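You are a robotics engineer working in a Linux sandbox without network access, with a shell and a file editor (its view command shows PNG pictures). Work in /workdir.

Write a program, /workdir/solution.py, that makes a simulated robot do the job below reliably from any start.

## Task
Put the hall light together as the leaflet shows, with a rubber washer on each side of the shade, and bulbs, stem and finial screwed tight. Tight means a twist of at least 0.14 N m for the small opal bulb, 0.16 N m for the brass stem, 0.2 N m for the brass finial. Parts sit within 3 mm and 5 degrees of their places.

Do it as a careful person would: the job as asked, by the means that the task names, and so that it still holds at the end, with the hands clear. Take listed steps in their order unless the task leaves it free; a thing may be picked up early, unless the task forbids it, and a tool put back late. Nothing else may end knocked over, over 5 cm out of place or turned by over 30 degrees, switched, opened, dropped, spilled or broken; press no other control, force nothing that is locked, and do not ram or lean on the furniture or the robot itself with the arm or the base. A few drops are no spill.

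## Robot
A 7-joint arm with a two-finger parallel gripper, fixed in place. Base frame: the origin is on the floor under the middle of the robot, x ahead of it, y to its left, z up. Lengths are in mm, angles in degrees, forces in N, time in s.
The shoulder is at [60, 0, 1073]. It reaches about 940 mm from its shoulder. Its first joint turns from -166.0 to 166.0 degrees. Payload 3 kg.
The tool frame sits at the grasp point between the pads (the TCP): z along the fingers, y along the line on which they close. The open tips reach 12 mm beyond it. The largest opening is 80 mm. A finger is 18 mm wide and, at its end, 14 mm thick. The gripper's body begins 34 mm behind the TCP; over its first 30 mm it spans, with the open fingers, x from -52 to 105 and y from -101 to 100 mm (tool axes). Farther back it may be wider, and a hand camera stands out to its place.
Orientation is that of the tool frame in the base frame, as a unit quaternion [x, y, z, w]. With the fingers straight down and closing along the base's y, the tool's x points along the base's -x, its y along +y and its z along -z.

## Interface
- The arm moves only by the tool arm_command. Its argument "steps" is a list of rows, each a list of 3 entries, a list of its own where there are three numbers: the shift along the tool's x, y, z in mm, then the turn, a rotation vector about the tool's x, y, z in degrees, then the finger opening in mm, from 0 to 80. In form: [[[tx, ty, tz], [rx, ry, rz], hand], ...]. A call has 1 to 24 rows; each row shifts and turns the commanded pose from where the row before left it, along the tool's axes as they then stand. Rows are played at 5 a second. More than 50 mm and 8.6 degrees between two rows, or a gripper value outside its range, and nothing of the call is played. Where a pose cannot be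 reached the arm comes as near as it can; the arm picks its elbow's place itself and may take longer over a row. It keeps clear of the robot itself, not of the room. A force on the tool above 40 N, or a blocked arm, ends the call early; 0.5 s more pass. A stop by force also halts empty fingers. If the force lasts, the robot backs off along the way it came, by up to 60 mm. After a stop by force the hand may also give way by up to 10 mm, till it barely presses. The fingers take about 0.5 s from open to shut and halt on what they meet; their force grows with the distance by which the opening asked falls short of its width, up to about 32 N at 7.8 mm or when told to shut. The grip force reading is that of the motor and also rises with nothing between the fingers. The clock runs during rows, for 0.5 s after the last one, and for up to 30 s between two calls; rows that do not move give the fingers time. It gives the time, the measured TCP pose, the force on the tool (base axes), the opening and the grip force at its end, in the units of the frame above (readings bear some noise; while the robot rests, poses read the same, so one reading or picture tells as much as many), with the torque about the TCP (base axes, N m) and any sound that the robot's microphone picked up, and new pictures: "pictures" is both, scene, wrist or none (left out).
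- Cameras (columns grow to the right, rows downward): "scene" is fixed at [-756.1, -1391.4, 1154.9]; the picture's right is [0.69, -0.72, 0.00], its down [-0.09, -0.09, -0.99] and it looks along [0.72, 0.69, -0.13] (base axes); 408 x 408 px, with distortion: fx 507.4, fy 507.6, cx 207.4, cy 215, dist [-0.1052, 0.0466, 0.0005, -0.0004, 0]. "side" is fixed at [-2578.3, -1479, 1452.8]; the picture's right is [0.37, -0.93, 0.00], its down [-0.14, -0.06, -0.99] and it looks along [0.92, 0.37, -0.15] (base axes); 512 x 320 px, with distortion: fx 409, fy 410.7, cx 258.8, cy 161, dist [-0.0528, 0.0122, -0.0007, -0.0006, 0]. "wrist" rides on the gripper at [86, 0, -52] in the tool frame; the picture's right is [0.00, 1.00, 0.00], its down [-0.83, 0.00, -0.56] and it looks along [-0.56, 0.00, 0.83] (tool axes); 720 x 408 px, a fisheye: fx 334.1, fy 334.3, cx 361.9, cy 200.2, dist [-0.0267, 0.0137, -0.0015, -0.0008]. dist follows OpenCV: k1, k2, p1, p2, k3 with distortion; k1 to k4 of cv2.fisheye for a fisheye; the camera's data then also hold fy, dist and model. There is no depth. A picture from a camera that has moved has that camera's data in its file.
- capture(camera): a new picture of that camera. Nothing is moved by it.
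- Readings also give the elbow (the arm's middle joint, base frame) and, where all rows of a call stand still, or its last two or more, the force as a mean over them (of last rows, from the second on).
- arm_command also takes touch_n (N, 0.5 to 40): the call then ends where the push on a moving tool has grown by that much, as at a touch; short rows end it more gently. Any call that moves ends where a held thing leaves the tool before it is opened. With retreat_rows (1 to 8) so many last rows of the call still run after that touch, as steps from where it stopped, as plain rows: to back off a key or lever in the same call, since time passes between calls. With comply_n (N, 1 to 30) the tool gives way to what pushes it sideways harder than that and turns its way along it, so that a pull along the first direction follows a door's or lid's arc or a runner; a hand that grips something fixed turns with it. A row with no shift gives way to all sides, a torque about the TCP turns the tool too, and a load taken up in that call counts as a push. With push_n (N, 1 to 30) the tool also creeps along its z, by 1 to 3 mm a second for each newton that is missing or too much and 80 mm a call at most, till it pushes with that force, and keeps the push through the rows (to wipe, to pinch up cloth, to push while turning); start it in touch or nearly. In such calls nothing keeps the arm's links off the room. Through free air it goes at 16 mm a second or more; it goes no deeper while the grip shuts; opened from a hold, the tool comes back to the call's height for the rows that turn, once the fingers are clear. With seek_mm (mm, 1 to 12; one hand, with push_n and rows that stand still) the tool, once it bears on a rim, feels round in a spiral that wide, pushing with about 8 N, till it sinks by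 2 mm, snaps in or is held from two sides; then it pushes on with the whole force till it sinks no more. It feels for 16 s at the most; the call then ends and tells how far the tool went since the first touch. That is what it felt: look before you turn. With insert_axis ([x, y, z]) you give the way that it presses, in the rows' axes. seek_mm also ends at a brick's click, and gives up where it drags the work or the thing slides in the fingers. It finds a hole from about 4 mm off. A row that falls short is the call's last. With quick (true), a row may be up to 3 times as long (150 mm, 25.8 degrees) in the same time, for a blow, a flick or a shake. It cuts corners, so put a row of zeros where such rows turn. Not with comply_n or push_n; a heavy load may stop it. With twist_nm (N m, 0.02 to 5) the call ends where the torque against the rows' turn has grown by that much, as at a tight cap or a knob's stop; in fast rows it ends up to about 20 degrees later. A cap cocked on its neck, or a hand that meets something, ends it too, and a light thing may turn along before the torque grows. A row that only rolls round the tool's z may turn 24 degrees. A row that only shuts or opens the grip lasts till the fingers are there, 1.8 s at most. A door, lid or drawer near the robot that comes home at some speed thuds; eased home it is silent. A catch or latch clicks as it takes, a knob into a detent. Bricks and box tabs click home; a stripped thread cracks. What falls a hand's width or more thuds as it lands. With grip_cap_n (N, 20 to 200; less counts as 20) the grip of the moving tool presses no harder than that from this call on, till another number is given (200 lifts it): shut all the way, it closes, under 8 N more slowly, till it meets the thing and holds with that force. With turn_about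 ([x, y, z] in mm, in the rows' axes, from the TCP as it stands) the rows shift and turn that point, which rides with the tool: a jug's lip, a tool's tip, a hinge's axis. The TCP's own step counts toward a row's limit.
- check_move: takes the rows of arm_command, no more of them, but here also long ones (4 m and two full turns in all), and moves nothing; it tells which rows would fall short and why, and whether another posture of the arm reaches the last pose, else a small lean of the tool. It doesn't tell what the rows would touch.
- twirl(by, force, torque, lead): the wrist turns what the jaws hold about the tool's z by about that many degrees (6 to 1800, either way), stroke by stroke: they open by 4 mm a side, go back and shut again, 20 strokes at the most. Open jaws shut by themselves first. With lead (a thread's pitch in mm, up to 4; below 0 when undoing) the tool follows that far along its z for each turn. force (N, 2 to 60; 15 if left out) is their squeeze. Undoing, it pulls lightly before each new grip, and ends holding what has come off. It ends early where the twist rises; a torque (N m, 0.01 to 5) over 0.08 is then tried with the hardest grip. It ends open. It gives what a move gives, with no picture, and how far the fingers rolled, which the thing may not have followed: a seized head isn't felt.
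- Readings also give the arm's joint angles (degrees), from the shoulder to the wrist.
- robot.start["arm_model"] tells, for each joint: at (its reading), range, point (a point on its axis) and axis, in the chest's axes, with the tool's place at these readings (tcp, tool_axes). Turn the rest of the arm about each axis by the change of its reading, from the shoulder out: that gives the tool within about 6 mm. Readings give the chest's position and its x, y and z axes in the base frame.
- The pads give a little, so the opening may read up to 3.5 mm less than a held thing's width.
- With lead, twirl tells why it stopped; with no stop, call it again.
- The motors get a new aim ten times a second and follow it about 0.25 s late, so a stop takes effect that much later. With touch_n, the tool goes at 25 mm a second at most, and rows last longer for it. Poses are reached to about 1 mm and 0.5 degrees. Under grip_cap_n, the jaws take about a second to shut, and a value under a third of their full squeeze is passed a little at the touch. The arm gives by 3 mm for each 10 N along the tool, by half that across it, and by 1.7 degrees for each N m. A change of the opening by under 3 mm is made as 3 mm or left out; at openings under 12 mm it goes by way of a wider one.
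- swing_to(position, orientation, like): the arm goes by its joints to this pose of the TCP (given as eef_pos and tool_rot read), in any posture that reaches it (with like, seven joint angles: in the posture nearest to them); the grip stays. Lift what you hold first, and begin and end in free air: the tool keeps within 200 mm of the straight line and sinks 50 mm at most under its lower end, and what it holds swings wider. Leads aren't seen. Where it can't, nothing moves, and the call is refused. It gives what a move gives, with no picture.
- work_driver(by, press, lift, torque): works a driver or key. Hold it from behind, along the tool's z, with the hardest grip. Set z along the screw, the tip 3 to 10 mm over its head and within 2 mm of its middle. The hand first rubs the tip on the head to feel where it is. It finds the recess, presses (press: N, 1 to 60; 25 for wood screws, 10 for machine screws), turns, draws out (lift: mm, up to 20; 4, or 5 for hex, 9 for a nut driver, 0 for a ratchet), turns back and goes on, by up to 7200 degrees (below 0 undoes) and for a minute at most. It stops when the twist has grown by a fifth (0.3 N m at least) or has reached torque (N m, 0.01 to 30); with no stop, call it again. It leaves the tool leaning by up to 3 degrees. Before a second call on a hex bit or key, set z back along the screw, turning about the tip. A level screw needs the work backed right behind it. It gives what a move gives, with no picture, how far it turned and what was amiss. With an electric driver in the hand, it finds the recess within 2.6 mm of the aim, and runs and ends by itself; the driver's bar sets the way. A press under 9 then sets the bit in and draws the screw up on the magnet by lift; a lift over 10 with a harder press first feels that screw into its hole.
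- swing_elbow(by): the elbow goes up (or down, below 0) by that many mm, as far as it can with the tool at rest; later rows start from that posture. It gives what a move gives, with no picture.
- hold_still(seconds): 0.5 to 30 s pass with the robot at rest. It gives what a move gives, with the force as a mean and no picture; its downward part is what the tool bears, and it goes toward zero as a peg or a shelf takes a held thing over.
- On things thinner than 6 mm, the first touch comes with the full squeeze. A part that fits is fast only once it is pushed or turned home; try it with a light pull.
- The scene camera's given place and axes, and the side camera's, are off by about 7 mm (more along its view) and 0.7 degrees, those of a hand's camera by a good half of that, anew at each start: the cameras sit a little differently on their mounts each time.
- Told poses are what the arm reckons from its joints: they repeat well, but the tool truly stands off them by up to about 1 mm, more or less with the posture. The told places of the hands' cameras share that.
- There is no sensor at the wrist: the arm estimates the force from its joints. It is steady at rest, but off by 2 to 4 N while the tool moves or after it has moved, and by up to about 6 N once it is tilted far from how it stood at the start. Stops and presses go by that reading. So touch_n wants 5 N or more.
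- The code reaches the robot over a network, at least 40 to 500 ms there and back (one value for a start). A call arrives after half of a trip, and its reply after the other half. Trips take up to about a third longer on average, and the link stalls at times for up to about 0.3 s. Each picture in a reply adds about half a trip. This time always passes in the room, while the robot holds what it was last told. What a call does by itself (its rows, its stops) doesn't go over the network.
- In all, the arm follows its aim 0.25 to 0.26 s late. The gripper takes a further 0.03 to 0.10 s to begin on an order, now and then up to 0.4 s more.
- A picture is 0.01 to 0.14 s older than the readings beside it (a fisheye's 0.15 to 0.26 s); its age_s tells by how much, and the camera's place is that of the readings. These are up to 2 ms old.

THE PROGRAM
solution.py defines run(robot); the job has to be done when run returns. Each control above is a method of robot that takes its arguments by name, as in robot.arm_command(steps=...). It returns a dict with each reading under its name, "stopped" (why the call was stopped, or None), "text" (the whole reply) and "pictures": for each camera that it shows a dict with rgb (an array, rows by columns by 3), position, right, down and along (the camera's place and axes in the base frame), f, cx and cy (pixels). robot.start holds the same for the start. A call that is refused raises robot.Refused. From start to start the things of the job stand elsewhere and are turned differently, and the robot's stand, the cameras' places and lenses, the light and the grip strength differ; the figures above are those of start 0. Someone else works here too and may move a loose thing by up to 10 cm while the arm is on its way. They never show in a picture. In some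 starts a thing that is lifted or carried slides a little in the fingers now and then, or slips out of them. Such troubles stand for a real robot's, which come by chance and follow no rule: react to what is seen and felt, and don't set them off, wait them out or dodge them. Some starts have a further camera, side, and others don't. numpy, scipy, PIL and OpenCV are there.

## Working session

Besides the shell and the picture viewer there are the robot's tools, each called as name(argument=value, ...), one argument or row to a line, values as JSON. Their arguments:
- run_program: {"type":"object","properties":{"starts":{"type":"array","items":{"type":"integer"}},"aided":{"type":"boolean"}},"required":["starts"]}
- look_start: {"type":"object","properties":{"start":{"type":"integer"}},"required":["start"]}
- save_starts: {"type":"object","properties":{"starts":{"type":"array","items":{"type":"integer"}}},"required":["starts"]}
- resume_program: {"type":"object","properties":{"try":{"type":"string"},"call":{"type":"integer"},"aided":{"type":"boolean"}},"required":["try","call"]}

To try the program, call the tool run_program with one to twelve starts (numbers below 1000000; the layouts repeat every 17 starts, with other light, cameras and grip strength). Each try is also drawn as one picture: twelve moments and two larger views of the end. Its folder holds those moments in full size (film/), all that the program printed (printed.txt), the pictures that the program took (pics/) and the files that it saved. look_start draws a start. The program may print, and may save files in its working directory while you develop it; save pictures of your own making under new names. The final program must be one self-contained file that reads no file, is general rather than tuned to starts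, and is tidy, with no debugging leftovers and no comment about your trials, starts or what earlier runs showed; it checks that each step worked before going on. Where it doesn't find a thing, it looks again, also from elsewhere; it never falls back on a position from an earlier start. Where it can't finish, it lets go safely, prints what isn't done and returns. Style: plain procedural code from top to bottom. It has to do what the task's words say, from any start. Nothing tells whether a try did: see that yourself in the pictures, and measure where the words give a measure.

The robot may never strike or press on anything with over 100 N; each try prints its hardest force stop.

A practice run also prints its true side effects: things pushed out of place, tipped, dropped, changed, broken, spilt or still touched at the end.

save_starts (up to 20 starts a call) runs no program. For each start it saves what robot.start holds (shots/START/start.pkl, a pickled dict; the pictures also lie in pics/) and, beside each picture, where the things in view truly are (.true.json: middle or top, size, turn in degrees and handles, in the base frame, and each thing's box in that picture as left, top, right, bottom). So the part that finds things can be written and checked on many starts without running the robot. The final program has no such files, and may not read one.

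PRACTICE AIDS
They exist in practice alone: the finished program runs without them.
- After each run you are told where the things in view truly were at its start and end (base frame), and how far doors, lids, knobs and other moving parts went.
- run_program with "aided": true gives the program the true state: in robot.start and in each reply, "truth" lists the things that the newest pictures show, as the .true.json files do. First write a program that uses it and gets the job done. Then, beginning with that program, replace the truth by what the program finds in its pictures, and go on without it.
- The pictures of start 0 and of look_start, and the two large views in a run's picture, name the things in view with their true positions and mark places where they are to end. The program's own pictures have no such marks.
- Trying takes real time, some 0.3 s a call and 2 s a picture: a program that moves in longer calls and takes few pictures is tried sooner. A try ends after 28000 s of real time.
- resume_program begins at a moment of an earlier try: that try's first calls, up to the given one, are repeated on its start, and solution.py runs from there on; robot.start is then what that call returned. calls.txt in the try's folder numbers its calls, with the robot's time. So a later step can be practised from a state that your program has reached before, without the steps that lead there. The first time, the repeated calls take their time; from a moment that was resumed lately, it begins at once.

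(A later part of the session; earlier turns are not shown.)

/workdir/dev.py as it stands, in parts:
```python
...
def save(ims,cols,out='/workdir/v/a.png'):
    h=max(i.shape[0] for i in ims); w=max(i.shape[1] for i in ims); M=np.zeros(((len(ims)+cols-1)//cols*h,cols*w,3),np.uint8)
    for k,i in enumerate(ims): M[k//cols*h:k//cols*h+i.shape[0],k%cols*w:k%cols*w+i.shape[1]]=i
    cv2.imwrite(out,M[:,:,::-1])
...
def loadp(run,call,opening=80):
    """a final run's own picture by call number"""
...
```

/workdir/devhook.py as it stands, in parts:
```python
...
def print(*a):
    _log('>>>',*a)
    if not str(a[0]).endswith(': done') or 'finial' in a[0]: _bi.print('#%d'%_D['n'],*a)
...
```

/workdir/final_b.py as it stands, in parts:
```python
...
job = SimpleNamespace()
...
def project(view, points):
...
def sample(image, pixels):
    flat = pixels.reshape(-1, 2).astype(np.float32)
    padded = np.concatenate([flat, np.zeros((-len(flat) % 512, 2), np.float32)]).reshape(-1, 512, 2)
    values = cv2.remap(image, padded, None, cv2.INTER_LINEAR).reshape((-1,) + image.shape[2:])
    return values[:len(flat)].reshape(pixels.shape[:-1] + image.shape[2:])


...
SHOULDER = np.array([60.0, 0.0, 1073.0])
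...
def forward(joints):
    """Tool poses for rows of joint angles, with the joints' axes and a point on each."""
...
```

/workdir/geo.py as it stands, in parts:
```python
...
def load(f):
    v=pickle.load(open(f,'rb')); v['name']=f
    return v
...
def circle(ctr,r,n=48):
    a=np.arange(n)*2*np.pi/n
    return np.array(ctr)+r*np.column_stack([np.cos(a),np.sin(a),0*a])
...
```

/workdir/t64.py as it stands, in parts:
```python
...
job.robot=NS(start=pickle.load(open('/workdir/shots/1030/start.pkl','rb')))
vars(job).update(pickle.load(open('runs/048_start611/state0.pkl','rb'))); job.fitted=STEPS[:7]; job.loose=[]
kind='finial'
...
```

```bash
cd /workdir; cat > t66.py <<'EOF'
from dev import *
vars(job).update(pickle.load(open('runs/048_start611/state0.pkl','rb'))); job.fitted=[]; job.loose=[]; job.gains=np.ones(3)
run='058_start713'
caps=[(int(l.split()[0]),l.split()[1]) for l in open('runs/%s/calls.txt'%run) if 'capture' in l]
A,B=np.array([506,714,756.]),np.array([527,806,756.]); out=[]
for c,t in caps:
    v=loadp(run,c); uv=project(v,np.array([A,B]))
    ok=sample(v['clear'],uv)>.9
    if ok.all() and np.linalg.norm(v['eye']-A)<560:
        m=uv.mean(0); s=max(np.linalg.norm(uv[0]-uv[1])*1.6,60)
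        im=cv2.resize(cv2.getRectSubPix(v['rgb'].clip(0,255).astype(np.uint8),(int(s),int(s)),(float(m[0]),float(m[1]))),(150,150))
        for p,col in zip(uv,((255,0,0),(0,255,0))): cv2.circle(im,tuple(int(x) for x in (p-m)*150/s+75),20,col,1)
        cv2.putText(im,'%d %ss'%(c,t),(2,12),0,.45,(255,255,0),1); out.append(im)
    print(c,int(np.linalg.norm(v['tcp']-A)),end='; ') if np.linalg.norm(v['tcp']-A)<200 else None
save(out[:32],8)
EOF
python3 t66.py
```

```text
57 159; 59 154; 62 144; 161 196; 166 194; 200 62; 202 61; 214 84; 217 131; 236 83; 239 130; 260 84; 263 131; 284 84; 287 131; 308 84; 311 130; 332 84; 335 131; 356 84; 359 131; 380 84; 383 131; 
```

View /workdir/v/a.png

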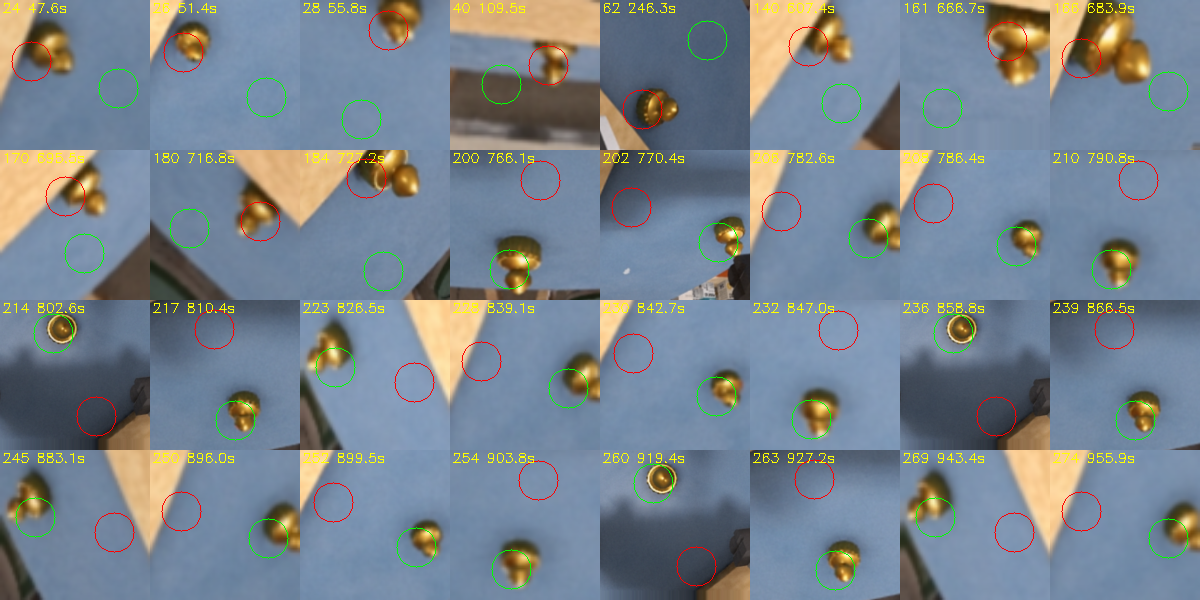

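```bash
cd /workdir; cat > t67.py <<'EOF'
from dev import *
from scipy.optimize import minimize
job.robot=NS(start=pickle.load(open('/workdir/shots/1030/start.pkl','rb')))
rng=np.array(job.robot.start['arm_model']['range'],float); print(rng.tolist())
def tip(j):
    t,R,_,_=forward(j[None]); return t[0],R[0]
r=np.random.default_rng(0)
for name,ext in (('tcp',0),('tip',12)):
    best=max(-minimize(lambda j:-np.linalg.norm(tip(j)[0]+ext*tip(j)[1][:,2]-SHOULDER),r.uniform(rng[:,0],rng[:,1]),bounds=rng).fun for _ in range(12))
    print(name,'max reach %.0f'%best)
print('knob',np.linalg.norm(np.array([527,806,765.])-SHOULDER).round(),'body',np.linalg.norm(np.array([527,806,746.])-SHOULDER).round())
EOF
python3 t67.py
```

```text
[[-164.0, 164.0], [-99.0, 99.0], [-164.0, 164.0], [6.0, 174.0], [-164.0, 164.0], [-33.0, 179.0], [-209.0, 119.0]]
tcp max reach 944
tip max reach 955
knob 981.0 body 987.0
```

```bash
cd /workdir; cmp solution.py runs/058_start721/solution.py && cmp solution.py runs/057_start700/solution.py && echo "identical to the tested file"; python3 -m py_compile solution.py && echo compiles; grep -n "^import\|^from" solution.py; grep -nci "truth\|pickle\|open(\|debug\|trial\|todo" solution.py; grep -n "print(" solution.py | cut -c1-130; cat runs/05[78]_start7*/printed.txt | grep -v ": done" | cut -c1-75 | sort | uniq -c; grep -l "finial: done" runs/05[78]_start7*/printed.txt | wc -l; python3 - <<'EOF'
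import cv2,glob,numpy as np
ims=[]
for s in range(712,722):
    f=sorted(glob.glob('/workdir/runs/058_start%d/pics/*_wrist.png'%s))[-1]
    im=cv2.resize(cv2.imread(f)[20:400,170:550],(250,250),interpolation=cv2.INTER_AREA); cv2.putText(im,str(s),(4,18),0,.6,(0,0,255),2); ims.append(im)
cv2.imwrite('/workdir/v/a.png',np.vstack([np.hstack(ims[i:i+5]) for i in range(0,10,5)]))
EOF
```

```text
identical to the tested file
compiles
6:from types import SimpleNamespace
8:import cv2
9:import numpy as np
10:from scipy.linalg import block_diag
11:from scipy.spatial.transform import Rotation
0
1496:            print(f"{step['name']}: {trouble}")
1509:            print(f"{step['name']}: done")
1511:        print(f"Stopped: {trouble}. Not done: {', '.join(step['name'] for step in STEPS[len(job.fitted):])}.")
      1 Stopped: the finial could not be fitted. Not done: finial.
      1 finial: the arm was stopped on its way (stopped in row 9: the held thing le
      8 finial: there is no way to grip the finial where it is
      1 lower washer: the washer has tipped in the fingers
      2 right bulb: the arm was stopped on its way (stopped in row 4: the held thin
      1 trim disc: the arm was stopped on its way (stopped in row 5: the held thing
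      1 trim disc: the disc has tipped in the fingers
21
```

View /workdir/v/a.png

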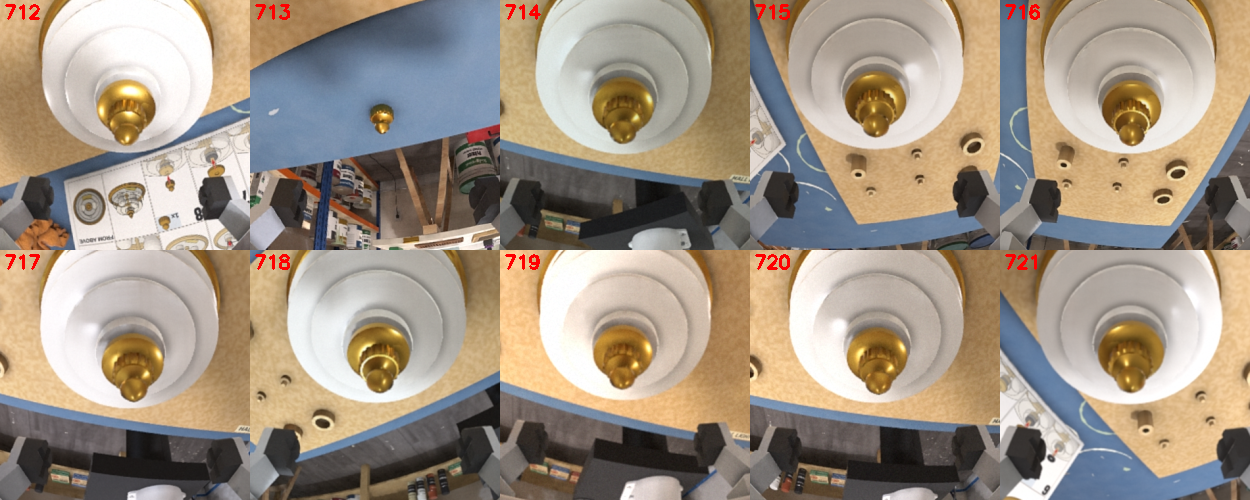

